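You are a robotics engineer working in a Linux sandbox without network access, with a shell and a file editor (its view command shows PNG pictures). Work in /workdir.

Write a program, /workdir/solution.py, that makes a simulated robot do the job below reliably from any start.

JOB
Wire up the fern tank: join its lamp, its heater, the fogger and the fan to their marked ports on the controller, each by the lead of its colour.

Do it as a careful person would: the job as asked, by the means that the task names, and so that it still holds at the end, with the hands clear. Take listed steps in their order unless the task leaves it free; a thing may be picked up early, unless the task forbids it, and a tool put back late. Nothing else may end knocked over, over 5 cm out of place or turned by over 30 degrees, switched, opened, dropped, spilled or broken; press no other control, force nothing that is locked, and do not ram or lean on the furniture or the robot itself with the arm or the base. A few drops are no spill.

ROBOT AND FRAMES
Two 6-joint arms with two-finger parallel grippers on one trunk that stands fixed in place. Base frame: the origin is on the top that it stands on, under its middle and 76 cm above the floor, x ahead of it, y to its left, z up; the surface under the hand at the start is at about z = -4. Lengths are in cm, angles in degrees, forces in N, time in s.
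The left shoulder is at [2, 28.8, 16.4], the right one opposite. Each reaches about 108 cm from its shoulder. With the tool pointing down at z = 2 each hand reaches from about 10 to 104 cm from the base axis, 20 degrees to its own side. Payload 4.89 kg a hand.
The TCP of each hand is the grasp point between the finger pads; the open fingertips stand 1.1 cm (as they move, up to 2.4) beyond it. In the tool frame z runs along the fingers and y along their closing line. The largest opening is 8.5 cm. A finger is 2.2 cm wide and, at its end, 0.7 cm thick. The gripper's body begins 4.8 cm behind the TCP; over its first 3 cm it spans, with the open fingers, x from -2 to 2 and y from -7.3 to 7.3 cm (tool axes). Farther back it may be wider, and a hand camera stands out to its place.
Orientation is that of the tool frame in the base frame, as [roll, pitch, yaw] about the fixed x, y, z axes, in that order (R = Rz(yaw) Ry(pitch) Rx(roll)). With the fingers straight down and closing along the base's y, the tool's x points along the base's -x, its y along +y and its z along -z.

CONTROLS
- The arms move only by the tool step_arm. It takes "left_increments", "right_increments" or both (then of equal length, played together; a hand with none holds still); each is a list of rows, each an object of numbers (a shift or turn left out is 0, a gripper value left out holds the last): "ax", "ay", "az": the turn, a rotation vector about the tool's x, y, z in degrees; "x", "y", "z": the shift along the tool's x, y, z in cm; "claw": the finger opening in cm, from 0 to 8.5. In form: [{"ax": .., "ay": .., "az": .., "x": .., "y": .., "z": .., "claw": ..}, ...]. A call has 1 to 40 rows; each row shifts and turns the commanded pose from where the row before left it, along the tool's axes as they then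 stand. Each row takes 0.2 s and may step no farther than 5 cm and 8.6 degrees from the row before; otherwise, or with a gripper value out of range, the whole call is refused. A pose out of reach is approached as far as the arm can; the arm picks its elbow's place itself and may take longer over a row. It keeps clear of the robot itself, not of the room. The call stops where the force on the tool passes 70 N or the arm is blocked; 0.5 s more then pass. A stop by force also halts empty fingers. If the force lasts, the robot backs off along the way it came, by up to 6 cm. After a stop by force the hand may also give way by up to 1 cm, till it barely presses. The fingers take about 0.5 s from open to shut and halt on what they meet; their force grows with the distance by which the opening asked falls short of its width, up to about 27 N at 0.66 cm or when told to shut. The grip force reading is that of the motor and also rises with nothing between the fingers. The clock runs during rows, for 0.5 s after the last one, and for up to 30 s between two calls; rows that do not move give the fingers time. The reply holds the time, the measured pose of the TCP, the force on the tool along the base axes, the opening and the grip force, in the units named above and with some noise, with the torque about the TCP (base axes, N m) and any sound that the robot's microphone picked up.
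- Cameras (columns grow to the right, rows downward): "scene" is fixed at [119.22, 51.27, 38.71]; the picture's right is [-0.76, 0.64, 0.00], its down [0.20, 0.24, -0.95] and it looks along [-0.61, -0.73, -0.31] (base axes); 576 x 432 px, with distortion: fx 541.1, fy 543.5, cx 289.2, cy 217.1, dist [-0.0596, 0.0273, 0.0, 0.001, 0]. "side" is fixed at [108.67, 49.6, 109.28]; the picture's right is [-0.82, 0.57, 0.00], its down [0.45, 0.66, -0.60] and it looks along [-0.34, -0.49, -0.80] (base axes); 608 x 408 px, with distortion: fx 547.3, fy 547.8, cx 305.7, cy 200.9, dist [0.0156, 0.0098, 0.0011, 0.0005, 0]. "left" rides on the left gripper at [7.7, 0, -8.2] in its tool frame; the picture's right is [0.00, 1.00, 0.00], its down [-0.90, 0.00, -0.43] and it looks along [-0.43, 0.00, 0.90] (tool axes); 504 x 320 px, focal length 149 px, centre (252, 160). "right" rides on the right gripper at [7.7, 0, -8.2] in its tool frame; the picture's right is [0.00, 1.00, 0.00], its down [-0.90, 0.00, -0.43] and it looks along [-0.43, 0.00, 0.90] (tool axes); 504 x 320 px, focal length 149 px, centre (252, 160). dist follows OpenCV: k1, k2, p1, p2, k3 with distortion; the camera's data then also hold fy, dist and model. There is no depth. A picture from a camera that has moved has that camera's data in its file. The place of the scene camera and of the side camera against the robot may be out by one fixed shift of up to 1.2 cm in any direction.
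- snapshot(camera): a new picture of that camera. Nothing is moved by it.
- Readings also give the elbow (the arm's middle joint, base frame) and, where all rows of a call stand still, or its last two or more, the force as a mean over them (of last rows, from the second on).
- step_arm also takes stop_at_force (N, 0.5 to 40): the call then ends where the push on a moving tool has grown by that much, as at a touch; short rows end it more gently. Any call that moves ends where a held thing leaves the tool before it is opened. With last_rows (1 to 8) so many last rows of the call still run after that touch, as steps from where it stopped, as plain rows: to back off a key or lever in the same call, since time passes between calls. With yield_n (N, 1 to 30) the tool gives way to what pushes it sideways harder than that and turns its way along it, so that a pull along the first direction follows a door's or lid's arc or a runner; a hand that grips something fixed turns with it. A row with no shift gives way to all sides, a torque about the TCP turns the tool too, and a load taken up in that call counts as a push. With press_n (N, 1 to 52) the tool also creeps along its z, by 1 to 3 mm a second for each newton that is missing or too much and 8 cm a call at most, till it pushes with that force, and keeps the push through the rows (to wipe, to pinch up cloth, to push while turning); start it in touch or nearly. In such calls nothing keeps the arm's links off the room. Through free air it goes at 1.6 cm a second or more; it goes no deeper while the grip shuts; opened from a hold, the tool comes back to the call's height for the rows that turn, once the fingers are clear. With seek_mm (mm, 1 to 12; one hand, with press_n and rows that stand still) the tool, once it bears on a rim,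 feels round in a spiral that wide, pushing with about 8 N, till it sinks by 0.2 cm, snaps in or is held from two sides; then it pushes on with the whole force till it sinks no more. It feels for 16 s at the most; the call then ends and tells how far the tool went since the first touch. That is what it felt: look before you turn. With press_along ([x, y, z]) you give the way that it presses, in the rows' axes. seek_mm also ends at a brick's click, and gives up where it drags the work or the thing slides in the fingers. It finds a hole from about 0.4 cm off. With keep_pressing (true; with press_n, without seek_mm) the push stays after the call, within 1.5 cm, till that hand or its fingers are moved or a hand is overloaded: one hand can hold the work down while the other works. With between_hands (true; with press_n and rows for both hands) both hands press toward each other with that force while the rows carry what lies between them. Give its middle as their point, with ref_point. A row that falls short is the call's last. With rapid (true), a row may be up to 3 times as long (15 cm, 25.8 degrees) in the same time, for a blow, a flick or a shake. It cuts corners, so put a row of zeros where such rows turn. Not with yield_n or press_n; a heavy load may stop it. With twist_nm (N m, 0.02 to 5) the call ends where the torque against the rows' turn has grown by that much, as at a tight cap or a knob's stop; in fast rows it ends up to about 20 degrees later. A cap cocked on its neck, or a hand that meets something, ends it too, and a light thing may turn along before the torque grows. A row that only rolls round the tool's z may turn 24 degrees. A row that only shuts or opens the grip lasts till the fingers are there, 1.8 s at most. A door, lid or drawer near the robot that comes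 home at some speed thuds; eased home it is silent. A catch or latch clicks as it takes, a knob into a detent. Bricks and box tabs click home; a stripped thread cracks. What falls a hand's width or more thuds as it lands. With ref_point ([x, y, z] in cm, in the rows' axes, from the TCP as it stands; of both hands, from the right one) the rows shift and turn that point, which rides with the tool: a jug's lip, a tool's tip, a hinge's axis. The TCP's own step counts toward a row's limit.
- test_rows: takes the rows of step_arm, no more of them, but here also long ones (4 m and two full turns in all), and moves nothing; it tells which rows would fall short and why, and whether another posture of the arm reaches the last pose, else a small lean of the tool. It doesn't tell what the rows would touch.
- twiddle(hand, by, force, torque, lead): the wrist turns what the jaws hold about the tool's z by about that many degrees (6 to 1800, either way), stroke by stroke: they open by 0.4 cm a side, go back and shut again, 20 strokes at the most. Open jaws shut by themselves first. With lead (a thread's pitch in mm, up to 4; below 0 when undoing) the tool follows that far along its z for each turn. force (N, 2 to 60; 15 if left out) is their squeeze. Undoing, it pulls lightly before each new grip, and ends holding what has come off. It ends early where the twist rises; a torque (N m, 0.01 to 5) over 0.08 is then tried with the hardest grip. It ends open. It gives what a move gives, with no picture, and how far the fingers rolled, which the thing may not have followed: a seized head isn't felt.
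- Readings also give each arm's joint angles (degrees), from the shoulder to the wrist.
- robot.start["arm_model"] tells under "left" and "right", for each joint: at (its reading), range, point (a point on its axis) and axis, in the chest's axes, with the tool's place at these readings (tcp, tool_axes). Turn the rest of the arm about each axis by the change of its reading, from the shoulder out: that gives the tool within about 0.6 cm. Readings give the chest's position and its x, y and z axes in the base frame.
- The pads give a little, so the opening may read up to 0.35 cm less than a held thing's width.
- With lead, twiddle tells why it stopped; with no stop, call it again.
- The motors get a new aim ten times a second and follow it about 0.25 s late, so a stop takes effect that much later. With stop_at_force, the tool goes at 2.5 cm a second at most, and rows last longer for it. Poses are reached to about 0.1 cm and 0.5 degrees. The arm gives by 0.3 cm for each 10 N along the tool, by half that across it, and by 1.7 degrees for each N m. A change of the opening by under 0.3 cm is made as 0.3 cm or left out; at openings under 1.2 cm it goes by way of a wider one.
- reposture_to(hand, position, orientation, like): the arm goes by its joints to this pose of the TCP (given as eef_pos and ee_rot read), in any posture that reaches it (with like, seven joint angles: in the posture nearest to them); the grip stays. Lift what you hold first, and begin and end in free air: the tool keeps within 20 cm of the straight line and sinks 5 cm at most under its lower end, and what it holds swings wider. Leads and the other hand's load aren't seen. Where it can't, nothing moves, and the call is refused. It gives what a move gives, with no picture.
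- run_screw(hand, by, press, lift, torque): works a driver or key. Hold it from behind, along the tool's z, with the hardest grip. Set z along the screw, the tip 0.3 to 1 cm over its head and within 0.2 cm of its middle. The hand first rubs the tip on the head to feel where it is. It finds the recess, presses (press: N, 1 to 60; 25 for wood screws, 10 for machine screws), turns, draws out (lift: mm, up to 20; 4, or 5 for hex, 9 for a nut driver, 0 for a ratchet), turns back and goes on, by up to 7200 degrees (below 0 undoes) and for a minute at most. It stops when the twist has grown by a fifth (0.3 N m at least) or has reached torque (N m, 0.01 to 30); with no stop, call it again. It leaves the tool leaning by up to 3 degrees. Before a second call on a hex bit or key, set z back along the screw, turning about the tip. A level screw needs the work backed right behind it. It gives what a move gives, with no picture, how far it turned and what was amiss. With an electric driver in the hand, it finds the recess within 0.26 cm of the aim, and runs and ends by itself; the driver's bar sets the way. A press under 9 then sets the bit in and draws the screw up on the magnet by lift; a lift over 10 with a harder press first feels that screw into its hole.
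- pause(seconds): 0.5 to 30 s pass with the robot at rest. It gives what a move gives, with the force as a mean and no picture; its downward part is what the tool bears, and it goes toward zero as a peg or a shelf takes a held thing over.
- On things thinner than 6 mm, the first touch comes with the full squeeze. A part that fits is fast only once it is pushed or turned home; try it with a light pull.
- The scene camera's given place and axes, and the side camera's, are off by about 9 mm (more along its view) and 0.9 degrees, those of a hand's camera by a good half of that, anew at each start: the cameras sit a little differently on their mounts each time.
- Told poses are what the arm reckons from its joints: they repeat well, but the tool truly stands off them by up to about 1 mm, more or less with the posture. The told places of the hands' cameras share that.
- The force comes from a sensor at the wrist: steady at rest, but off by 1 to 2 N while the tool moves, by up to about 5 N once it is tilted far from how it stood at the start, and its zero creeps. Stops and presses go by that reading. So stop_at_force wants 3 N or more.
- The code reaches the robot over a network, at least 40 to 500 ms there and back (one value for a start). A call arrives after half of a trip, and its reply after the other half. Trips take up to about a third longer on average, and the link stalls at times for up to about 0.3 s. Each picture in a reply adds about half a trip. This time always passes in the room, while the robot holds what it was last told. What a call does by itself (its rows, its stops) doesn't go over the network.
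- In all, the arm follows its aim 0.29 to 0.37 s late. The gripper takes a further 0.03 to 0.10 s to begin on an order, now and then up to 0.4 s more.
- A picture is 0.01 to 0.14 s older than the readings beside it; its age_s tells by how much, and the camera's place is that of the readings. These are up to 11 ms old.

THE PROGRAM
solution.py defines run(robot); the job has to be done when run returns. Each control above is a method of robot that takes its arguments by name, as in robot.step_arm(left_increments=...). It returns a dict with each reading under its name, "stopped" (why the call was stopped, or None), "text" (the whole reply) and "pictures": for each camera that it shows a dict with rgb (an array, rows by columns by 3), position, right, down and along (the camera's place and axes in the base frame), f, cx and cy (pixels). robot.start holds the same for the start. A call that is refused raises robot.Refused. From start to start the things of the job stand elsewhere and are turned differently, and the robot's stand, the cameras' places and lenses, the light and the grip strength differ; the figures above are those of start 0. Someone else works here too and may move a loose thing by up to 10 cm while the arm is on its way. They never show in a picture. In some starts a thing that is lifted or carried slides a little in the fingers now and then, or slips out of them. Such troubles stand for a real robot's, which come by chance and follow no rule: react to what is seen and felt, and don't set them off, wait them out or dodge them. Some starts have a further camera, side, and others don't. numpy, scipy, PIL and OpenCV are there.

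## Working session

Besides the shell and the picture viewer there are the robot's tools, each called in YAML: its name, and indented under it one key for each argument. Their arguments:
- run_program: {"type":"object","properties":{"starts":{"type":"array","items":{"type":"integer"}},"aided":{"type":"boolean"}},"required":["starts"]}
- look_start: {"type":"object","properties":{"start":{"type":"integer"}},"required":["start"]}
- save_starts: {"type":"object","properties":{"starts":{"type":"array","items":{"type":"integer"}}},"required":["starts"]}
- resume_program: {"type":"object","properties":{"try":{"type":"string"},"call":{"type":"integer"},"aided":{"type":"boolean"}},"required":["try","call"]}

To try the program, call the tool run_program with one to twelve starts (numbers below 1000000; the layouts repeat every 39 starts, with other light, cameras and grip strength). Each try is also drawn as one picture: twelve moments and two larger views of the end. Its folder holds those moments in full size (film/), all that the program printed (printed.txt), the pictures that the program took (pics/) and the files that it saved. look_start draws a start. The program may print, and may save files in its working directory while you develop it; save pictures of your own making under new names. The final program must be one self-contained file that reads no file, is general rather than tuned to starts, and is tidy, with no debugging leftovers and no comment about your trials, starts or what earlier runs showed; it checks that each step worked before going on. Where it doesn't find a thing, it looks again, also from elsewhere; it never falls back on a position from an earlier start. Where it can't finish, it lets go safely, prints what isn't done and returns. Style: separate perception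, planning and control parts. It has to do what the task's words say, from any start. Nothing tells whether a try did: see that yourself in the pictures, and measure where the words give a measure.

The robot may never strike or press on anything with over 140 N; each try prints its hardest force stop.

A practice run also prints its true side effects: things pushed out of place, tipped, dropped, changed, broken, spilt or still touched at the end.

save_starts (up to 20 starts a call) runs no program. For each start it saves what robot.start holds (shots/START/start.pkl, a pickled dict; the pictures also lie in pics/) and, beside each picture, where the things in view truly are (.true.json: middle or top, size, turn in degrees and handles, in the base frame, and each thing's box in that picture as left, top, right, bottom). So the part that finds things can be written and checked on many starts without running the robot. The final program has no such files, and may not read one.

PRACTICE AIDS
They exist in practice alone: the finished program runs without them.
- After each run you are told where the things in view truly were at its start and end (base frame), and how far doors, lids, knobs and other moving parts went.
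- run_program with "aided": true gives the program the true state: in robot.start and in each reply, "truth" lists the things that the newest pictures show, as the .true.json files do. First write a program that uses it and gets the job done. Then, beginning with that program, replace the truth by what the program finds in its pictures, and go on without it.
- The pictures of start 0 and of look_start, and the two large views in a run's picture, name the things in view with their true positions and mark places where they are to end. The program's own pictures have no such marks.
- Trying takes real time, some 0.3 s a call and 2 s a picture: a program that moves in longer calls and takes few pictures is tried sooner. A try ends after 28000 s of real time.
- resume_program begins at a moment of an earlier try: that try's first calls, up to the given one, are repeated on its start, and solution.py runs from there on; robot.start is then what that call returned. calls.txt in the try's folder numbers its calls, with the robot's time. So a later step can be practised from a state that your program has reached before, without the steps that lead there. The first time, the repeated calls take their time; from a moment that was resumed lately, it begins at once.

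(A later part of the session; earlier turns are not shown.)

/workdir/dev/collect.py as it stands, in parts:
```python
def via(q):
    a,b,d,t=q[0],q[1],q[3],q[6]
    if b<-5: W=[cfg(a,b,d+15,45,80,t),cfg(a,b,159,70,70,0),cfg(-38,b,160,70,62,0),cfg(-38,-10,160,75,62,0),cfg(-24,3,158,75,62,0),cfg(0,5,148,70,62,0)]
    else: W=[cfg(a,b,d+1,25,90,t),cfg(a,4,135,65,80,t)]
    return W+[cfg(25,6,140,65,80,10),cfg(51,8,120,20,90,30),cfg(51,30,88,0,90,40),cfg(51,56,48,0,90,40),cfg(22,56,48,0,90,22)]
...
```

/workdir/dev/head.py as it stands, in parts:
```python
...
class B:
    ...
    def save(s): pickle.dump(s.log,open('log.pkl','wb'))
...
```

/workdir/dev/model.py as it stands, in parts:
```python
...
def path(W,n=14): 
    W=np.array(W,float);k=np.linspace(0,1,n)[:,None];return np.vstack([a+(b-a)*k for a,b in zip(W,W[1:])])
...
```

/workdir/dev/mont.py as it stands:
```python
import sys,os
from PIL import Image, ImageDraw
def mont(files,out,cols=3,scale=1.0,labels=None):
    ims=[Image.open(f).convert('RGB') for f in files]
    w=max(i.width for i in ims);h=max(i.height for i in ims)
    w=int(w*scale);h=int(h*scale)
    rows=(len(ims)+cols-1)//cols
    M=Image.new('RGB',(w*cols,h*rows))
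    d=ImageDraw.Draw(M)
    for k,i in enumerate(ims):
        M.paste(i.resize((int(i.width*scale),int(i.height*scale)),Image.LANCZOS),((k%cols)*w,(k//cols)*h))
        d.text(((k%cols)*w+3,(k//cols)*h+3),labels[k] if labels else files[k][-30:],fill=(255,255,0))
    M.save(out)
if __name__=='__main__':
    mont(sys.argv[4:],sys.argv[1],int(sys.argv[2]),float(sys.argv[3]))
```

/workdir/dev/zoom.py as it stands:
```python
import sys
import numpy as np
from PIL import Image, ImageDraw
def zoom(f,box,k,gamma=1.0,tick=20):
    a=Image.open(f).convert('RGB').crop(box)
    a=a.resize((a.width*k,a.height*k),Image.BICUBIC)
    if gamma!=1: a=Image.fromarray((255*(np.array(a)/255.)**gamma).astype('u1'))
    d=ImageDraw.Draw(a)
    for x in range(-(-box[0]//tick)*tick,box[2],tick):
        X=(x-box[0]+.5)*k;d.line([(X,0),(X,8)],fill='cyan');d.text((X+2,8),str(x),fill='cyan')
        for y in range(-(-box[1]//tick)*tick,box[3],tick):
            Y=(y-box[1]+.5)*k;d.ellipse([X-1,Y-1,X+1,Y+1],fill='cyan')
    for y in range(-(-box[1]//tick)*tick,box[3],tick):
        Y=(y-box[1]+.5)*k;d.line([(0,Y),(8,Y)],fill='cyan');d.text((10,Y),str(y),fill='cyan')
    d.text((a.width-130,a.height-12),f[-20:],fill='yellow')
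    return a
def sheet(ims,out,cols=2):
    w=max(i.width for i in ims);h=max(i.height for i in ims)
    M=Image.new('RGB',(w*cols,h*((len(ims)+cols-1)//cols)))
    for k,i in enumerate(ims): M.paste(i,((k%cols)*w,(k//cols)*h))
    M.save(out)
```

View /workdir/dev/m1.png

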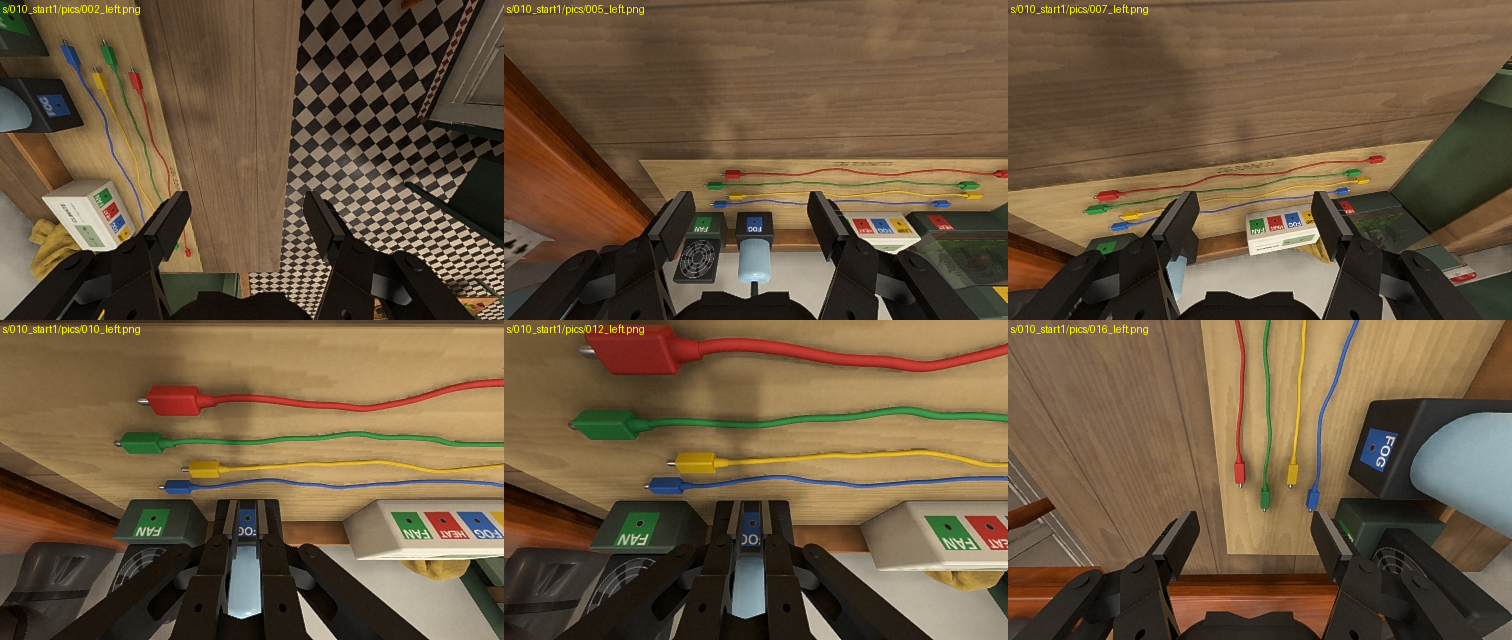

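```bash
cd /workdir; sed -i 's/cfg(a,b,159,70,70,0),cfg(-38,b,160,70,62,0),cfg(-38,-10,160,75,62,0),cfg(-24,3,158,75,62,0)/cfg(a,b,156,70,70,0),cfg(-36,b,156,70,62,0),cfg(-36,-9,156.5,75,62,0),cfg(-22,3,156,75,62,0)/' dev/collect.py; cat dev/head.py dev/collect.py > solution.py
```

```text
(no output)
```

run_program:
  starts: [1,15,26,0]
  aided: true

```text
start 1: the program ran to its end; ended at 104 s after 44 calls; force stops 0; side effects: none; picture: runs/012_start1/film.png
truly, at the start (base frame, cm): blue lead middle [67.4, -18.3, -2.7]; blue barrel plug middle [93.5, -19.1, -2.3], turned 78.0 degrees; blue barrel plug middle [41.3, -17.5, -2.3], turned -80.0 degrees; yellow lead middle [71.5, -15.0, -2.7]; yellow barrel plug middle [97.6, -15.8, -2.3], turned 82.0 degrees; yellow barrel plug middle [45.4, -14.2, -2.3], turned -80.0 degrees; green lead middle [67.6, -11.4, -2.7]; green barrel plug middle [93.7, -12.3, -2.3], turned 86.0 degrees; green barrel plug middle [41.5, -10.7, -2.3], turned -83.0 degrees; red lead middle [71.7, -8.2, -2.7]; red barrel plug middle [97.8, -9.0, -2.3], turned 84.0 degrees; red barrel plug middle [45.7, -7.4, -2.3], turned -77.0 degrees; airing fan middle [36.6, -26.5, 3.9], turned 178.0 degrees; fogger middle [49.1, -26.9, 6.0], turned 178.0 degrees; climate set board middle [69.4, -19.5, -1.2], turned 178.0 degrees
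truly, at the end (base frame, cm): blue lead middle [67.4, -18.3, -2.7]; blue barrel plug middle [93.5, -19.1, -2.3], turned 78.0 degrees; blue barrel plug middle [41.3, -17.5, -2.3], turned -80.0 degrees; yellow lead middle [71.5, -15.0, -2.7]; yellow barrel plug middle [97.6, -15.8, -2.3], turned 82.0 degrees; yellow barrel plug middle [45.4, -14.2, -2.3], turned -80.0 degrees; green lead middle [67.6, -11.4, -2.7]; green barrel plug middle [93.7, -12.3, -2.3], turned 86.0 degrees; green barrel plug middle [41.5, -10.7, -2.3], turned -83.0 degrees; red lead middle [71.7, -8.2, -2.7]; red barrel plug middle [97.8, -9.0, -2.3], turned 84.0 degrees; red barrel plug middle [45.7, -7.4, -2.3], turned -77.0 degrees; controller middle [77.1, -27.8, 0.5], turned 178.0 degrees; climate set board middle [69.4, -19.5, -1.2], turned 178.0 degrees; fern tank middle [99.6, -28.5, 6.5], turned 178.0 degrees; fogger middle [49.1, -26.9, 6.0], turned 178.0 degrees
entered 88.3
claw 8.5 8.51 0.0 [-0.1, 0.1, -0.2] None

start 15: the program ran to its end; ended at 113 s after 44 calls; force stops 0; side effects: none; picture: runs/012_start15/film.png
truly, at the start (base frame, cm): blue lead middle [61.4, -17.0, -2.7]; blue barrel plug middle [87.5, -18.3, -2.3], turned 77.0 degrees; blue barrel plug middle [35.4, -15.7, -2.3], turned -82.0 degrees; yellow lead middle [65.6, -13.8, -2.7]; yellow barrel plug middle [91.6, -15.1, -2.3], turned 81.0 degrees; yellow barrel plug middle [39.5, -12.5, -2.3], turned -81.0 degrees; green lead middle [61.7, -10.2, -2.7]; green barrel plug middle [87.8, -11.5, -2.3], turned 85.0 degrees; green barrel plug middle [35.7, -8.9, -2.3], turned -84.0 degrees; red lead middle [65.9, -7.0, -2.7]; red barrel plug middle [92.0, -8.4, -2.3], turned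 83.0 degrees; red barrel plug middle [39.9, -5.7, -2.3], turned -78.0 degrees; fogger middle [43.0, -25.3, 6.0], turned 177.0 degrees; airing fan middle [30.5, -24.7, 3.9], turned 177.0 degrees; climate set board middle [63.3, -18.3, -1.2], turned 177.0 degrees; controller middle [70.9, -26.7, 0.5], turned 177.0 degrees
truly, at the end (base frame, cm): blue lead middle [61.4, -17.0, -2.7]; blue barrel plug middle [87.5, -18.3, -2.3], turned 77.0 degrees; blue barrel plug middle [35.4, -15.7, -2.3], turned -82.0 degrees; yellow lead middle [65.6, -13.8, -2.7]; yellow barrel plug middle [91.6, -15.1, -2.3], turned 81.0 degrees; yellow barrel plug middle [39.5, -12.5, -2.3], turned -81.0 degrees; green lead middle [61.7, -10.2, -2.7]; green barrel plug middle [87.8, -11.5, -2.3], turned 85.0 degrees; green barrel plug middle [35.7, -8.9, -2.3], turned -84.0 degrees; red lead middle [65.9, -7.0, -2.7]; red barrel plug middle [92.0, -8.4, -2.3], turned 83.0 degrees; red barrel plug middle [39.9, -5.7, -2.3], turned -78.0 degrees; controller middle [70.9, -26.7, 0.5], turned 177.0 degrees; climate set board middle [63.3, -18.3, -1.2], turned 177.0 degrees; fern tank middle [93.4, -27.9, 6.5], turned 177.0 degrees; fogger middle [43.0, -25.3, 6.0], turned 177.0 degrees
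entered 94.5
claw 8.5 8.51 0.0 [-0.2, 1.0, 0.3] None

start 26: the program ran to its end; ended at 133 s after 44 calls; force stops 0; side effects: none; picture: runs/012_start26/film.png
truly, at the start (base frame, cm): blue lead middle [61.2, -22.5, -2.7]; blue barrel plug middle [87.2, -22.2, -2.3], turned 81.0 degrees; blue barrel plug middle [35.1, -22.7, -2.3], turned -78.0 degrees; yellow lead middle [65.2, -19.0, -2.7]; yellow barrel plug middle [91.2, -18.8, -2.3], turned 84.0 degrees; yellow barrel plug middle [39.1, -19.2, -2.3], turned -78.0 degrees; green lead middle [61.1, -15.6, -2.7]; green barrel plug middle [87.2, -15.4, -2.3], turned 88.0 degrees; green barrel plug middle [35.0, -15.9, -2.3], turned -80.0 degrees; red lead middle [65.1, -12.2, -2.7]; red barrel plug middle [91.1, -12.0, -2.3], turned 87.0 degrees; red barrel plug middle [39.0, -12.4, -2.3], turned -75.0 degrees; airing fan middle [30.7, -31.9, 3.9], turned -180.0 degrees; fogger middle [43.2, -31.8, 6.0], turned -180.0 degrees; climate set board middle [63.2, -23.6, -1.2], turned -180.0 degrees
truly, at the end (base frame, cm): blue lead middle [61.2, -22.5, -2.7]; blue barrel plug middle [87.2, -22.2, -2.3], turned 81.0 degrees; blue barrel plug middle [35.1, -22.7, -2.3], turned -78.0 degrees; yellow lead middle [65.2, -19.0, -2.7]; yellow barrel plug middle [91.2, -18.8, -2.3], turned 84.0 degrees; yellow barrel plug middle [39.1, -19.2, -2.3], turned -78.0 degrees; green lead middle [61.1, -15.6, -2.7]; green barrel plug middle [87.2, -15.4, -2.3], turned 88.0 degrees; green barrel plug middle [35.0, -15.9, -2.3], turned -80.0 degrees; red lead middle [65.1, -12.2, -2.7]; red barrel plug middle [91.1, -12.0, -2.3], turned 87.0 degrees; red barrel plug middle [39.0, -12.4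, -2.3], turned -75.0 degrees; controller middle [71.2, -31.6, 0.5], turned -180.0 degrees; climate set board middle [63.2, -23.6, -1.2], turned -180.0 degrees; fern tank middle [93.7, -31.4, 6.5], turned -180.0 degrees; fogger middle [43.2, -31.8, 6.0], turned -180.0 degrees
go [  5.6 -36.2   0.  156.  189.8  70.    0. ] [4.9, -36.9, 0.0, 156.0, 188.7, 68.9, -0.2] []
entered 108.5
claw 8.5 8.48 0.0 [-0.2, 0.3, 0.2] None

start 0: the program crashed; ended at 16 s after 11 calls; force stops 1, the hardest at 71 N; side effects: none; picture: runs/012_start0/film.png
truly, at the start (base frame, cm): blue lead middle [65.7, -17.1, -2.7]; blue barrel plug middle [91.8, -17.3, -2.3], turned 80.0 degrees; blue barrel plug middle [39.6, -17.0, -2.3], turned -79.0 degrees; yellow lead middle [69.8, -13.7, -2.7]; yellow barrel plug middle [95.8, -13.9, -2.3], turned 83.0 degrees; yellow barrel plug middle [43.7, -13.6, -2.3], turned -79.0 degrees; green lead middle [65.7, -10.3, -2.7]; green barrel plug middle [91.8, -10.5, -2.3], turned 87.0 degrees; green barrel plug middle [39.7, -10.2, -2.3], turned -81.0 degrees; red lead middle [69.8, -7.0, -2.7]; red barrel plug middle [95.9, -7.1, -2.3], turned 86.0 degrees; red barrel plug middle [43.7, -6.8, -2.3], turned -76.0 degrees; fogger middle [47.7, -26.2, 6.0], turned 180.0 degrees; airing fan middle [35.2, -26.1, 3.9], turned 180.0 degrees; climate set board middle [67.7, -18.3, -1.2], turned 180.0 degrees; controller middle [75.7, -26.4, 0.5], turned 180.0 degrees
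truly, at the end (base frame, cm): blue lead middle [65.7, -17.1, -2.7]; blue barrel plug middle [91.8, -17.3, -2.3], turned 80.0 degrees; blue barrel plug middle [39.6, -17.0, -2.3], turned -79.0 degrees; yellow lead middle [69.8, -13.7, -2.7]; yellow barrel plug middle [95.8, -13.9, -2.3], turned 83.0 degrees; yellow barrel plug middle [43.7, -13.6, -2.3], turned -79.0 degrees; green lead middle [65.7, -10.3, -2.7]; green barrel plug middle [91.8, -10.5, -2.3], turned 87.0 degrees; green barrel plug middle [39.7, -10.2, -2.3], turned -81.0 degrees; red lead middle [69.8, -7.0, -2.7]; red barrel plug middle [95.9, -7.1, -2.3], turned 86.0 degrees; red barrel plug middle [43.7, -6.8, -2.3], turned -76.0 degrees; fogger middle [47.7, -26.2, 6.0], turned 180.0 degrees; airing fan middle [35.2, -26.1, 3.9], turned 180.0 degrees; climate set board middle [67.7, -18.3, -1.2], turned 180.0 degrees; controller middle [75.7, -26.4, 0.5], turned 180.0 degrees
left [ 45.7 -10.3   8. ] err [ 0.3 -1.2 -2.1] [-5.  -6.6  1. ] stopped in row 5 (right hand): the force on the tool passed its limit at 71 N (the readings are from after the stop) (hand on the other arm); the commanded pose is now the measured one t 15.7 F [1.0, -2.4, -1.1] w 1.33 q [33.5, 29.7, 0.0
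Traceback (most recent call last):
  File "solution.py", line 125, in run
    mv('left',P(-20,6,4),(-90,30,0),'fog_far',1.3);mv('left',P(-20,3,2.5),(-90,30,0),'fog_near');mv('left',P(-22,8,8),(-90,30,0))
                                                                                                 ~~^^^^^^^^^^^^^^^^^^^^^^^^^^^^^^
  File "solution.py", line 121, in mv
    if b.last['stopped'] or 'leant' in b.last['text']: print(f.getvalue()[:300]);raise SystemError
                                                                                 ^^^^^^^^^^^^^^^^^
SystemError
```

```bash
cd /workdir; python dev/mont.py dev/m1.png 3 1.0 $(ls runs/012_start15/pics/*right.png | tail -6)
```

```text
(no output)
```

View /workdir/dev/m1.png

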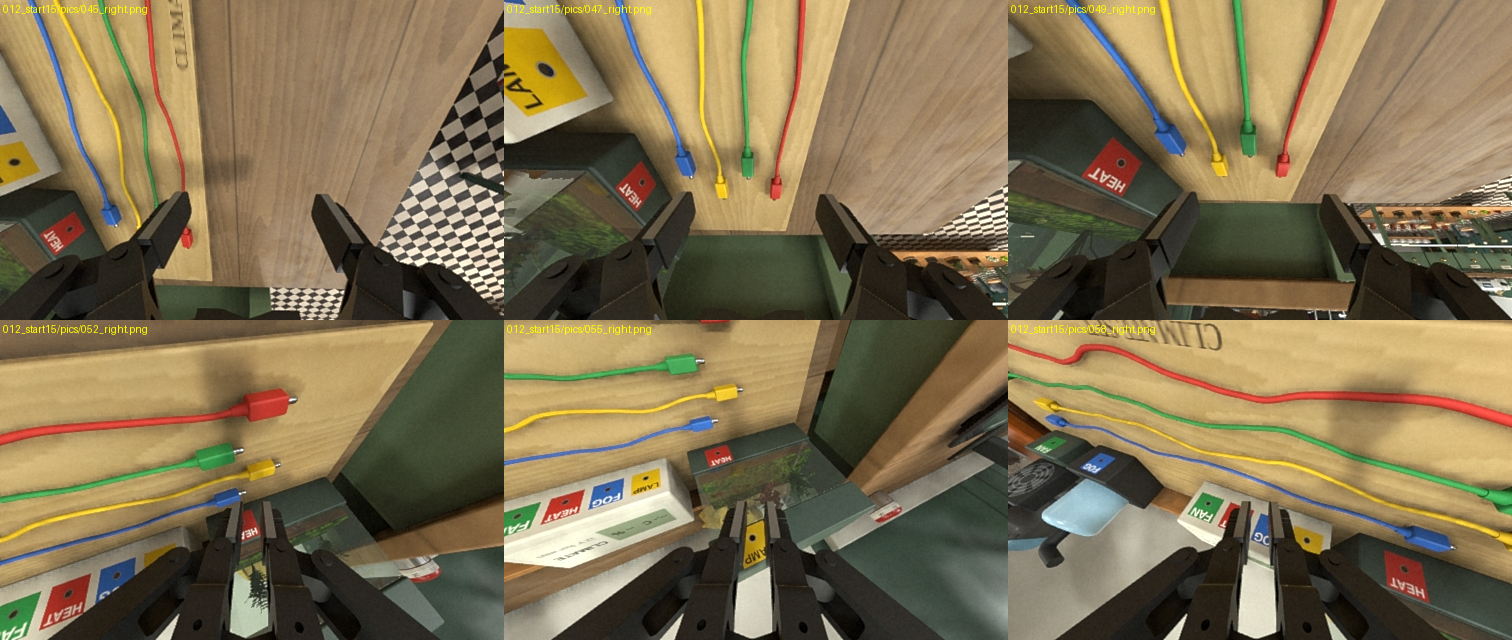

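```bash
cd /workdir; python - <<'E'
import sys;sys.path.insert(0,'dev')
from zoom import *
d='runs/012_start15/pics/'
import glob
L=sorted(glob.glob(d+'*left.png'));print(L)
sheet([zoom(L[2],(140,180,220,270),6,0.6,10),zoom(d+'052_right.png',(210,170,290,260),6,0.6,10),zoom(d+'052_right.png',(225,50,305,140),6,1,10)],'dev/z.png',3)
E
```

```text
['runs/012_start15/pics/000_left.png', 'runs/012_start15/pics/002_left.png', 'runs/012_start15/pics/005_left.png', 'runs/012_start15/pics/007_left.png', 'runs/012_start15/pics/010_left.png', 'runs/012_start15/pics/012_left.png', 'runs/012_start15/pics/016_left.png', 'runs/012_start15/pics/018_left.png']
```

View /workdir/dev/z.png

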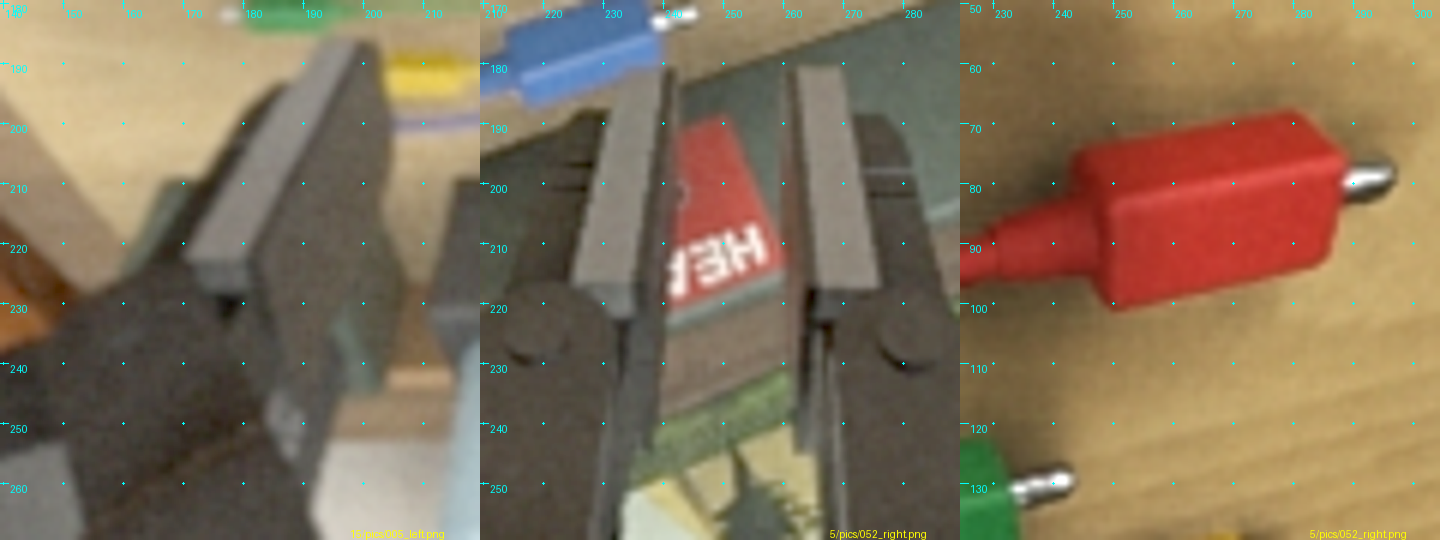

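```bash
cd /workdir; python - <<'E'
import sys,glob,json,cv2,numpy as np
sys.path.insert(0,'dev')
from ortho import proj
from PIL import Image
import collections
D=collections.defaultdict(list)
for s in list(range(39))+[47]:
  for cam in('right','left','scene','side'):
    try: c=json.load(open(f'shots/{s}/pics/000_{cam}.json'));T=json.load(open(f'shots/{s}/pics/000_{cam}.true.json'))['things']
    except: continue
    im=np.array(Image.open(f'shots/{s}/pics/000_{cam}.png').convert('RGB'));hsv=cv2.cvtColor(im.astype('f4')/255,cv2.COLOR_RGB2HSV)
    for t in T:
        if 'plug' in t['name'] and t['centre'][0]<60:
            x0,y0,x1,y1=t['box'];p=hsv[max(0,y0-6):y1+6,max(0,x0-6):x1+6].reshape(-1,3)
            if len(p)<50: continue
            col=t['name'].split()[0];h0={'red':2,'yellow':47,'green':130,'blue':218}[col]
            dh=(p[:,0]-h0+180)%360-180;m=(np.abs(dh)<(14 if col in('red','yellow') else 35))&(p[:,2]>.2)
            if m.sum()<12: continue
            k=np.argsort(-p[:,1]*m)[:12];D[col,cam in('left','right')].append([h0+np.median(dh[k]),np.median(p[k,1]),np.median(p[k,2])])
            if col=='green':
                b=(p[:,0]>20)&(p[:,0]<60)&(p[:,2]>.3)
                if b.sum()>30: D['board',cam in('left','right')].append([np.median(p[b,0]),np.percentile(p[b,1],80),np.median(p[b,2])])
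np.set_printoptions(precision=2,suppress=True,linewidth=170)
for k in sorted(D): a=np.array(D[k]);print(k,len(a),*[np.percentile(a[:,i],[0,5,50,95,100]) for i in range(3)])
E
```

```text
Traceback (most recent call last):
  File "<stdin>", line 14, in <module>
KeyError: 'box'
```

```bash
cd /workdir; cat > dev/cols.py <<'E'
import sys,glob,json,cv2,numpy as np
from PIL import Image
import collections
D=collections.defaultdict(list)
for s in list(range(39))+[47]:
  for cam in('right','left','scene','side'):
    try: T=json.load(open(f'shots/{s}/pics/000_{cam}.true.json'))['things']
    except: continue
    im=np.array(Image.open(f'shots/{s}/pics/000_{cam}.png').convert('RGB'));hsv=cv2.cvtColor(im.astype('f4')/255,cv2.COLOR_RGB2HSV)
    for t in T:
        if 'plug' in t['name'] and t['centre'][0]<60 and 'box' in t:
            x0,y0,x1,y1=t['box'];p=hsv[max(0,y0-6):y1+6,max(0,x0-6):x1+6].reshape(-1,3)
            if len(p)<50: continue
            col=t['name'].split()[0];h0={'red':2,'yellow':47,'green':130,'blue':218}[col]
            dh=(p[:,0]-h0+180)%360-180;m=(np.abs(dh)<(14 if col in('red','yellow') else 35))&(p[:,2]>.2)
            if m.sum()<12: continue
            k=np.argsort(-p[:,1]*m)[:12];D[col,cam in('left','right')].append([h0+np.median(dh[k]),np.median(p[k,1]),np.median(p[k,2])])
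            if col=='green':
                b=(p[:,0]>20)&(p[:,0]<60)&(p[:,2]>.3)
                if b.sum()>30: D['board',cam in('left','right')].append([np.median(p[b,0]),np.percentile(p[b,1],80),np.median(p[b,2])])
np.set_printoptions(precision=2,suppress=True,linewidth=170)
for k in sorted(D): a=np.array(D[k]);print(k,len(a),*[np.percentile(a[:,i],[0,5,50,95,100]) for i in range(3)])
L=[np.array(Image.open(f).convert('RGB'))[20:170,150:350] for f in sorted(glob.glob('shots/*/pics/000_right.png'))][:35]
Image.fromarray(np.vstack([np.hstack(L[i:i+7]) for i in range(0,35,7)])).save('dev/z.png')
E
python dev/cols.py
```

```text
('blue', False) 76 [215.34 216.13 216.98 218.2  219.66] [0.51 0.61 0.67 0.71 0.72] [0.32 0.36 0.49 0.62 0.69]
('blue', True) 66 [215.62 215.85 217.54 220.14 221.42] [0.52 0.56 0.68 0.73 0.76] [0.24 0.27 0.55 0.69 0.81]
('board', False) 76 [31.4  32.82 35.6  38.6  44.71] [0.4  0.46 0.51 0.54 0.55] [0.45 0.51 0.58 0.7  0.73]
('board', True) 67 [31.76 32.84 35.81 38.46 38.82] [0.45 0.45 0.49 0.52 0.57] [0.44 0.47 0.57 0.69 0.79]
('green', False) 76 [103.69 107.26 122.35 129.62 133.48] [0.51 0.56 0.62 0.66 0.67] [0.26 0.28 0.35 0.51 0.59]
('green', True) 67 [102.68 104.47 113.6  129.63 132.  ] [0.45 0.51 0.64 0.71 0.74] [0.21 0.21 0.29 0.52 0.69]
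('red', False) 76 [ 5.45  5.78  7.76 10.84 12.72] [0.78 0.79 0.85 0.89 0.9 ] [0.4  0.43 0.51 0.62 0.68]
('red', True) 74 [ 6.37  7.17  9.13 12.08 13.26] [0.68 0.71 0.87 0.98 1.  ] [0.27 0.31 0.43 0.66 0.96]
('yellow', False) 76 [39.49 40.9  42.97 45.43 49.82] [0.8  0.85 0.95 0.99 1.  ] [0.49 0.53 0.6  0.73 0.88]
('yellow', True) 71 [35.27 39.23 42.58 44.94 45.24] [0.71 0.77 0.94 1.   1.  ] [0.31 0.34 0.51 0.78 1.  ]
```

View /workdir/dev/z.png

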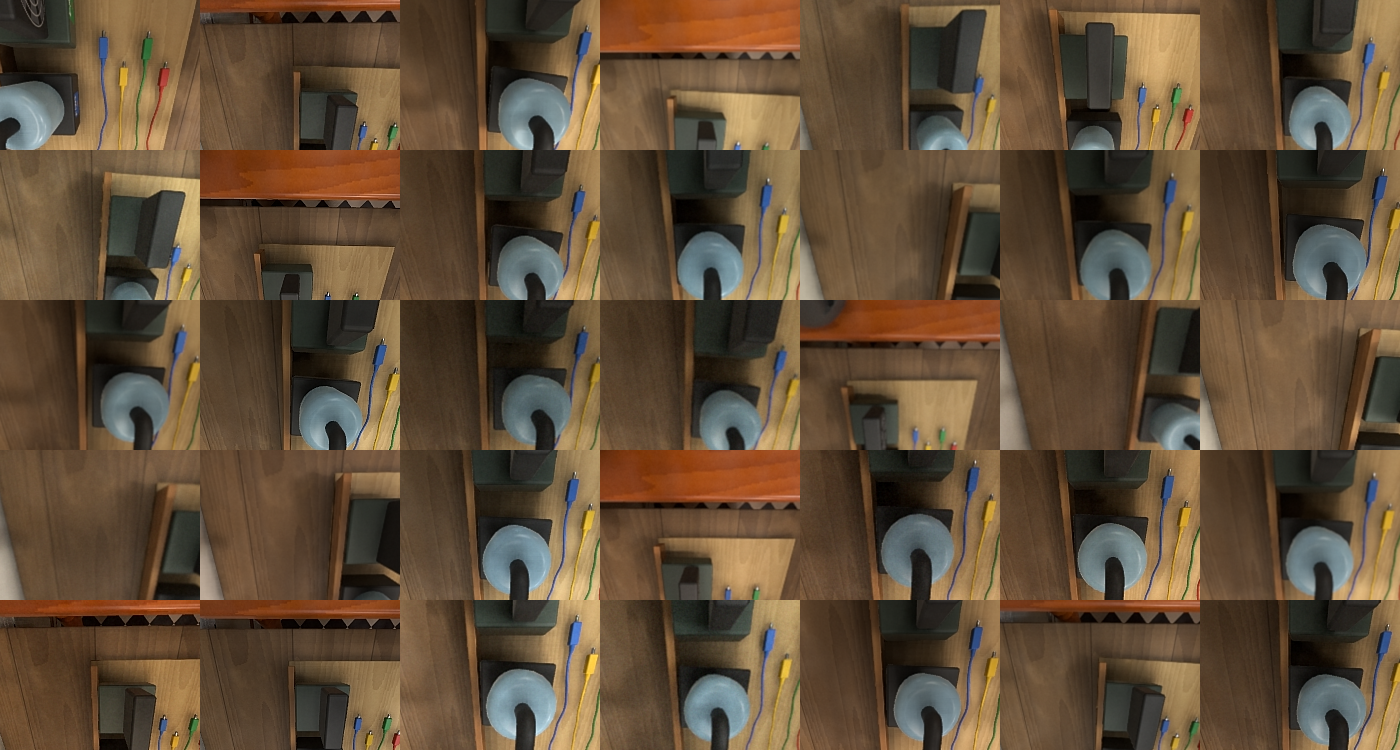

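```bash
cd /workdir; mkdir -p src; cat > src/a_base.py <<'E'
"""Wire up the fern tank: plug each coloured lead into its device and its controller port.

Units are cm, degrees and N. Positions are in the base frame unless a name says otherwise.
"""
import itertools
from dataclasses import dataclass, field

import cv2
import numpy as np
from scipy import ndimage
from scipy.optimize import minimize
from scipy.spatial.transform import Rotation

# ---------------------------------------------------------------------------
# Geometry of the kit and the hand
# ---------------------------------------------------------------------------

DEVICES = {"yellow": "lamp", "red": "heater", "blue": "fogger", "green": "fan"}

UP = np.array([0.0, 0.0, 1.0])
TABLE_Z = -4.0
BOARD_Z = -3.0
PLUG_WIDTH = 1.3
PLUG_LENGTH = 2.8
PAD_HALF_WIDTH = 1.1
PAD_THICKNESS = 0.65


def turn(rotation_vector):
    return Rotation.from_rotvec(rotation_vector, degrees=True).as_matrix()


def turn_between(first, second):
    """Rotation vector, in the axes of `first`, that takes it to `second`."""
    return Rotation.from_matrix(first.T @ second).as_rotvec(degrees=True)


def level(heading):
    """Axes of an upright thing whose x points along the heading."""
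    return turn([0.0, 0.0, heading])


def wrap(angle):
    return (angle + 180.0) % 360.0 - 180.0


def box_corners(low, high):
    return np.array(list(itertools.product(*zip(low, high))), float)


def fingertip_reach(opening):
    """How far the fingertips stand beyond the TCP; the fingers swing on parallel links."""
    return np.sqrt(5.75 ** 2 - (opening / 2 - 0.57) ** 2) - 3.3

E
cat > src/b_perc.py <<'E'

# ---------------------------------------------------------------------------
# Perception
# ---------------------------------------------------------------------------

class View:
    """One picture of a hand camera, with the camera's corrected place."""

    def __init__(self, picture, position, axes):
        self.rgb = np.asarray(picture["rgb"], np.float32)[..., :3]
        self.position, self.axes = position, axes
        self.focal = np.array([picture["f"], picture.get("fy", picture["f"])])
        self.centre = np.array([picture["cx"], picture["cy"]])
        self.indices = {}

    def project(self, points):
        local = (np.asarray(points) - self.position) @ self.axes
        return local[..., :2] / np.maximum(local[..., 2:], 0.1) * self.focal + self.centre

    def ray(self, pixel):
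        direction = self.axes @ np.append((np.asarray(pixel) - self.centre) / self.focal, 1.0)
        return direction / np.linalg.norm(direction)

    def index(self, colour):
        """How strongly each pixel shows the colour; independent of the light's strength."""
        if colour not in self.indices:
            r, g, b = cv2.split(cv2.GaussianBlur(self.rgb, (0, 0), 0.6))
            value = np.maximum(np.maximum(r, g), b) + 8
            if colour == "dark":
                self.indices[colour] = -np.log(value)
            else:
                self.indices[colour] = {
                    "yellow": 1.6 * (np.minimum(r, g) - b) - 0.22 * value,
                    "red": r - g - np.abs(g - b) + 0.08 * value,
                    "green": 1.5 * (g - np.maximum(r, b)) + 0.05 * value,
                    "blue": 1.3 * (b - (r + g) / 2) + 0.1 * value,
                }[colour] / value
        return self.indices[colour]


def sample(image, pixels):
    pixels = np.asarray(pixels)
    return ndimage.map_coordinates(image, [pixels[..., 1], pixels[..., 0]], order=1, mode="nearest")


def climb(score, start, steps):
    """The parameters near `start` with the highest score."""
    start, steps = np.asarray(start, float), np.asarray(steps, float)
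    simplex = np.vstack([np.zeros(len(start)), np.eye(len(start))])
    found = minimize(lambda k: -score(start + k * steps), simplex[0], method="Nelder-Mead",
                     options={"initial_simplex": simplex, "xatol": 0.02, "fatol": 1e-4})
    return start + found.x * steps


def pad_edges(opening):
    """Points on the free edges of both finger pads: pairs along each edge, and a point inside."""
    tip, half = fingertip_reach(opening), PAD_HALF_WIDTH
    first, second, inside = [], [], []
    for side in (-1, 1):
        inner, outer = side * opening / 2, side * (opening / 2 + PAD_THICKNESS)
        for a, b, count in (([half, inner, tip], [half, outer, tip], 8),
                            ([half, inner, tip], [-half, inner, tip], 8),
                            ([-half, inner, tip], [-half, inner, tip - 3.0], 8),
                            ([half, outer, tip], [half, outer, tip - 1.0], 4)):
            points = np.linspace(a, b, count + 4)
            first.append(points[2:-2])
            second.append(points[3:-1])
            inside.append(np.tile([0.3, (inner + outer) / 2, tip - 1.0], (count, 1)))
    return np.array([np.vstack(part) for part in (first, second, inside)])


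def calibrate_mount(picture, position, axes, opening):
    """Correct the camera's place on the hand, in tool axes, by the outline of the open fingers."""
    view = View(picture, position, axes)
    dark, edges = view.index("dark"), pad_edges(opening)

    def contrast(change, gap):
        view.position = position + change[:3]
        view.axes = axes @ turn([0.0, 0.0, change[3]])
        first, second, inside = view.project(edges)
        normals = (second - first)[:, ::-1] * [1, -1]
        normals *= (np.sign(np.sum(normals * (first - inside), 1)) / np.linalg.norm(normals, axis=1))[:, None]
        steps = sample(dark, first - gap * normals) - sample(dark, first + gap * normals)
        return np.tanh(steps).mean()

    grid = itertools.product(np.arange(-1.2, 1.21, 0.2), repeat=3)
    change = max((np.append(shift, 0.0) for shift in grid), key=lambda c: contrast(c, 2.5))
    for gap in (2.0, 1.0):
        change = climb(lambda c: contrast(c, gap), change, [0.05 * gap] * 3 + [0.3 * gap])
    return position + change[:3], axes @ turn([0.0, 0.0, change[3]]), contrast(change, 2.0)
E
cat > dev/lib.py <<'E'
import sys,pickle,glob,json
import numpy as np
from PIL import Image,ImageDraw
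for f in sorted(glob.glob('/workdir/src/[ab]_*.py')): exec(open(f).read())
np.set_printoptions(precision=2,suppress=True,linewidth=170)
def pose(rd,h): return np.array(rd[h+'_eef_pos']),Rotation.from_euler('xyz',rd[h+'_ee_rot'],degrees=True).as_matrix()
def told(pic): return np.array(pic['position']),np.array([pic['right'],pic['down'],pic['along']]).T
def mount(pic,rd,h):
    p,R=pose(rd,h);c,A=told(pic);return R.T@(c-p),R.T@A
def draw(view,box,k,pts=(),gamma=1,lines=()):
    x0,y0,x1,y1=box=[int(v) for v in box]
    a=Image.fromarray((255*(view.rgb/255)**gamma).astype('u1')).crop(box).resize(((x1-x0)*k,(y1-y0)*k),Image.BICUBIC);d=ImageDraw.Draw(a)
    for u,v in pts: X,Y=(u-x0+.5)*k,(v-y0+.5)*k;d.ellipse([X-1,Y-1,X+1,Y+1],fill='magenta')
    for L in lines: d.line([((u-x0+.5)*k,(v-y0+.5)*k) for u,v in L],fill='cyan')
    return a
def sheet(ims,out='/workdir/dev/z.png',cols=3):
    w=max(i.width for i in ims);h=max(i.height for i in ims)
    M=Image.new('RGB',(w*cols,h*((len(ims)+cols-1)//cols)))
    for k,i in enumerate(ims): M.paste(i,((k%cols)*w,(k//cols)*h))
    M.save(out)
E
cat > dev/t1.py <<'E'
exec(open('/workdir/dev/lib.py').read())
import time
ims=[]
for s in (1,15,26):
  L=pickle.load(open(f'runs/012_start{s}/log.pkl','rb'));cal={}
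  for tag,h,r,rd in L:
    if h=='scene': continue
    pic=r['pictures'][h];m,A=mount(pic,rd,h);w=rd[h+'_width']
    if w>8:
        t=time.time();p,B,q=calibrate_mount(pic,m,A,w);print(s,tag,h,w,m,p-m,turn_between(A,B),round(q,2),round(time.time()-t,1))
        if tag in('S2','R0','far15'): cal[h]=p,B
        if tag=='S2' : v=View(pic,p,B);ims.append(draw(v,(160,175,220,255),5,v.project(pad_edges(w)[0]),.6))
    elif tag=='fog_far':
        v=View(pic,*cal[h]);ims.append(draw(v,(220,165,280,245),5,v.project(pad_edges(w)[0]),.5))
print({k:(v if k!='rgb' else 0) for k,v in pic.items()})
sheet(ims,cols=6)
E
python dev/t1.py; grep -l dist shots/*/pics/000_left.json shots/*/pics/000_right.json | wc -l; grep -ho '"f": [0-9.]*' shots/*/pics/000_left.json | sort | uniq -c | head -5
```

```text
1 L0 left 8.51 [ 7.66 -0.09 -8.17] [-0.16  0.51  0.74] [-0.   -0.    0.21] 0.72 0.1
1 S1 left 8.51 [ 7.6   0.02 -8.16] [-0.06  0.35  0.73] [-0.   -0.   -0.13] 0.67 0.1
1 S2 left 8.51 [ 7.61  0.02 -8.15] [-0.07  0.35  0.69] [-0.   -0.   -0.03] 0.64 0.1
1 near0 left 8.48 [ 7.72  0.08 -8.2 ] [-0.17  0.31  0.73] [ 0.    0.   -0.15] 0.55 0.1
1 near30 left 8.48 [ 7.68  0.06 -8.18] [-0.24  0.39  0.7 ] [0.   0.   0.75] 0.5 0.1
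1 R0 right 8.51 [ 7.66  0.06 -8.23] [ 0.2  -0.41  0.99] [ 0.   -0.    0.17] 0.74 0.1
1 far15 right 8.51 [ 7.65  0.05 -8.25] [ 0.24 -0.42  0.95] [ 0.   -0.    0.37] 0.53 0.1
1 far30 right 8.51 [ 7.62  0.07 -8.17] [ 0.74 -0.41  0.42] [-0.    0.   -0.35] 0.29 0.1
15 L0 left 8.51 [ 7.73  0.07 -8.17] [-0.07 -0.44 -0.08] [-0.    0.    0.92] 0.66 0.1
15 S1 left 8.51 [ 7.77 -0.03 -8.2 ] [-0.03 -0.39 -0.07] [0.   0.   0.77] 0.56 0.1
15 S2 left 8.51 [ 7.76 -0.01 -8.22] [-0.05 -0.35 -0.05] [ 0.   -0.    0.46] 0.58 0.1
15 near0 left 8.51 [ 7.65 -0.07 -8.19] [-0.   -0.29 -0.16] [ 0.   -0.    1.21] 0.46 0.1
15 near30 left 8.51 [ 7.66 -0.06 -8.14] [ 0.08 -0.32 -0.13] [-0.   -0.    0.48] 0.5 0.1
15 R0 right 8.51 [ 7.73 -0.07 -8.22] [-0.64  0.05  1.48] [ 0.   -0.   -1.17] 0.68 0.1
15 far15 right 8.51 [ 7.7  -0.   -8.21] [-0.52  0.01  1.39] [-0.   -0.   -0.64] 0.55 0.1
15 far30 right 8.51 [ 7.68 -0.05 -8.24] [-0.4   0.02  1.36] [ 0.   -0.   -0.43] 0.4 0.1
26 L0 left 8.53 [ 7.63  0.03 -8.16] [0.73 0.07 0.25] [-0.    0.   -0.46] 0.7 0.1
26 S1 left 8.53 [ 7.69  0.08 -8.21] [0.79 0.01 0.23] [-0.   -0.    0.09] 0.6 0.1
26 S2 left 8.53 [ 7.68  0.05 -8.18] [0.6  0.11 0.16] [ 0.   -0.    0.26] 0.58 0.1
26 near0 left 8.53 [ 7.76 -0.05 -8.17] [0.63 0.18 0.21] [-0.   -0.   -0.27] 0.52 0.1
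26 near30 left 8.53 [ 7.76 -0.04 -8.23] [ 1.06  0.33 -0.18] [-0.   -0.   -0.84] 0.4 0.1
26 R0 right 8.48 [ 7.73  0.01 -8.24] [ 0.69  0.12 -0.05] [ 0.   -0.   -0.35] 0.6 0.1
26 far15 right 8.53 [ 7.68  0.02 -8.24] [ 0.85  0.14 -0.18] [-0.    0.   -0.05] 0.53 0.1
26 far30 right 8.48 [ 7.7   0.04 -8.25] [ 0.92  0.06 -0.26] [-0.    0.    0.07] 0.41 0.1
{'position': array([74.44, -6.76,  7.14]), 'right': array([ 0.94, -0.01, -0.34]), 'down': array([ 0.27, -0.56,  0.78]), 'along': array([-0.19, -0.83, -0.53]), 'f': 148.7, 'cx': 252.0, 'cy': 160.0, 'age_s': 0.047, 'rgb': 0}
0
     38 "f": 148.7
```

View /workdir/dev/z.png

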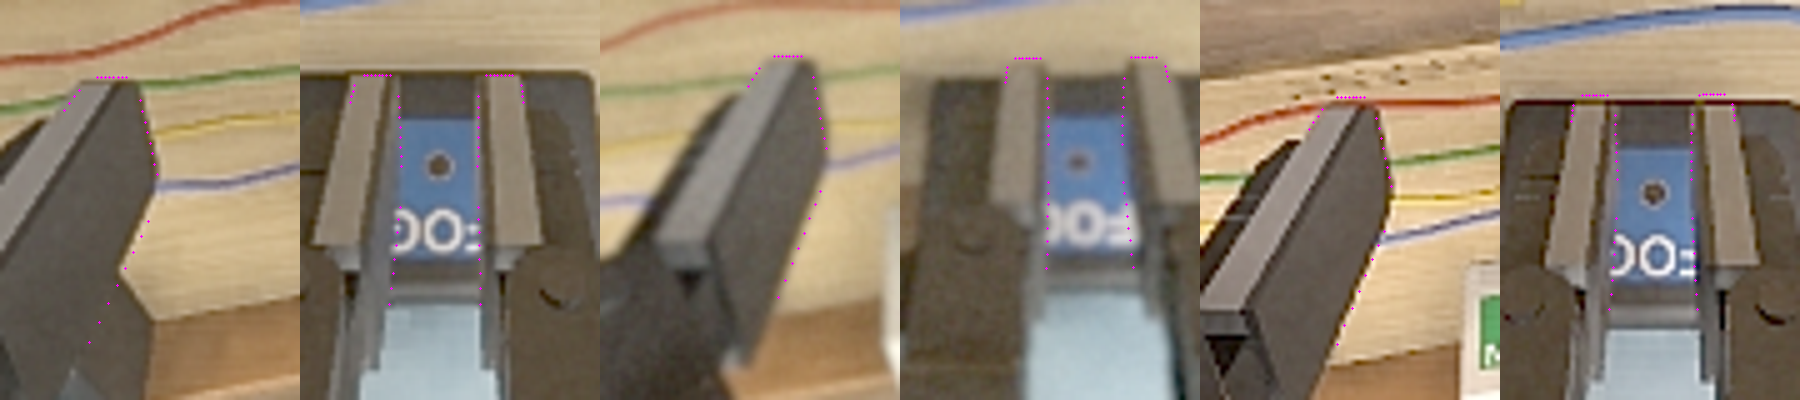

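```bash
cd /workdir; sed -i 's/self.indices\[colour\] = -np.log(value)/self.indices[colour] = -value \/ np.median(value)/; s/return np.tanh(steps).mean()/return np.tanh(1.5 * steps).mean()/' src/b_perc.py; cat > dev/t2.py <<'E'
exec(open('/workdir/dev/lib.py').read())
R=[]
for s in list(range(39))+[47]:
    try: st=pickle.load(open(f'shots/{s}/start.pkl','rb'))
    except: continue
    for h in('left','right'):
        pic=st['pictures'][h];m,A=mount(pic,st,h);p,B,q=calibrate_mount(pic,m,A,st[h+'_width']);R.append([*(A.T@(p-m)),turn_between(A,B)[2],q,*m])
R=np.array(R);print(np.percentile(R,[0,10,50,90,100],axis=0));G=R[R[:,4]>.5];print(len(G),G.mean(0),G.std(0))
E
python dev/t2.py; python dev/t1.py | cut -c1-100 | head -24
```

```text
[[-0.73 -1.53 -0.67 -1.2   0.37  7.58 -0.1  -8.26]
 [-0.39 -0.52 -0.51 -0.52  0.63  7.62 -0.08 -8.25]
 [ 0.03 -0.04  0.19  0.03  0.75  7.7   0.   -8.2 ]
 [ 0.4   0.36  1.07  0.91  0.82  7.76  0.07 -8.17]
 [ 1.11  0.64  1.56  1.55  0.87  7.8   0.11 -8.13]]
74 [ 0.05 -0.05  0.24  0.11  0.74  7.7   0.   -8.2 ] [0.33 0.35 0.59 0.55 0.07 0.06 0.05 0.03]
1 L0 left 8.51 [ 7.66 -0.09 -8.17] [-0.19  0.55  0.69] [-0.   -0.    0.78] 0.76 0.1
1 S1 left 8.51 [ 7.6   0.02 -8.16] [-0.05  0.36  0.69] [ 0.    0.   -0.03] 0.72 0.1
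1 S2 left 8.51 [ 7.61  0.02 -8.15] [-0.06  0.35  0.68] [ 0. -0. -0.] 0.74 0.1
1 near0 left 8.48 [ 7.72  0.08 -8.2 ] [-0.14  0.32  0.68] [-0.    0.   -0.09] 0.56 0.1
1 near30 left 8.48 [ 7.68  0.06 -8.18] [-0.22  0.41  0.69] [-0.   -0.    0.84] 0.53 0.1
1 R0 right 8.51 [ 7.66  0.06 -8.23] [ 0.2  -0.41  0.95] [-0.    0.    0.09] 0.77 0.1
1 far15 right 8.51 [ 7.65  0.05 -8.25] [ 0.27 -0.42  0.92] [ 0.   -0.    0.43] 0.51 0.1
1 far30 right 8.51 [ 7.62  0.07 -8.17] [ 0.71 -0.39  0.42] [-0.    0.   -0.08] 0.26 0.1
15 L0 left 8.51 [ 7.73  0.07 -8.17] [-0.04 -0.43 -0.14] [0.   0.   1.03] 0.73 0.1
15 S1 left 8.51 [ 7.77 -0.03 -8.2 ] [-0.01 -0.39 -0.12] [-0.   -0.    0.59] 0.62 0.1
15 S2 left 8.51 [ 7.76 -0.01 -8.22] [-0.05 -0.37 -0.14] [-0.    0.    0.48] 0.68 0.1
15 near0 left 8.51 [ 7.65 -0.07 -8.19] [ 0.06 -0.3  -0.23] [ 0.   -0.    1.14] 0.48 0.1
15 near30 left 8.51 [ 7.66 -0.06 -8.14] [ 0.12 -0.33 -0.2 ] [-0.    0.    0.43] 0.54 0.1
15 R0 right 8.51 [ 7.73 -0.07 -8.22] [-0.63  0.04  1.45] [ 0.   -0.   -1.27] 0.71 0.1
15 far15 right 8.51 [ 7.7  -0.   -8.21] [-0.49  0.    1.35] [-0.   -0.   -0.77] 0.53 0.1
15 far30 right 8.51 [ 7.68 -0.05 -8.24] [-0.47  0.    1.39] [ 0.    0.   -0.84] 0.36 0.1
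26 L0 left 8.53 [ 7.63  0.03 -8.16] [0.74 0.07 0.23] [-0.   -0.   -0.43] 0.76 0.1
26 S1 left 8.53 [ 7.69  0.08 -8.21] [0.72 0.02 0.23] [ 0.   -0.   -0.21] 0.67 0.1
26 S2 left 8.53 [ 7.68  0.05 -8.18] [0.61 0.12 0.14] [ 0.   -0.    0.35] 0.65 0.1
26 near0 left 8.53 [ 7.76 -0.05 -8.17] [0.65 0.18 0.19] [ 0.   -0.   -0.32] 0.5 0.1
26 near30 left 8.53 [ 7.76 -0.04 -8.23] [0.68 0.16 0.24] [-0.   -0.   -0.42] 0.4 0.1
26 R0 right 8.48 [ 7.73  0.01 -8.24] [ 0.71  0.13 -0.12] [ 0.   -0.   -0.31] 0.6 0.1
26 far15 right 8.53 [ 7.68  0.02 -8.24] [ 0.84  0.14 -0.26] [-0.  -0.  -0.1] 0.53 0.1
26 far30 right 8.48 [ 7.7   0.04 -8.25] [ 0.93  0.05 -0.27] [-0.   -0.    0.02] 0.4 0.1
```

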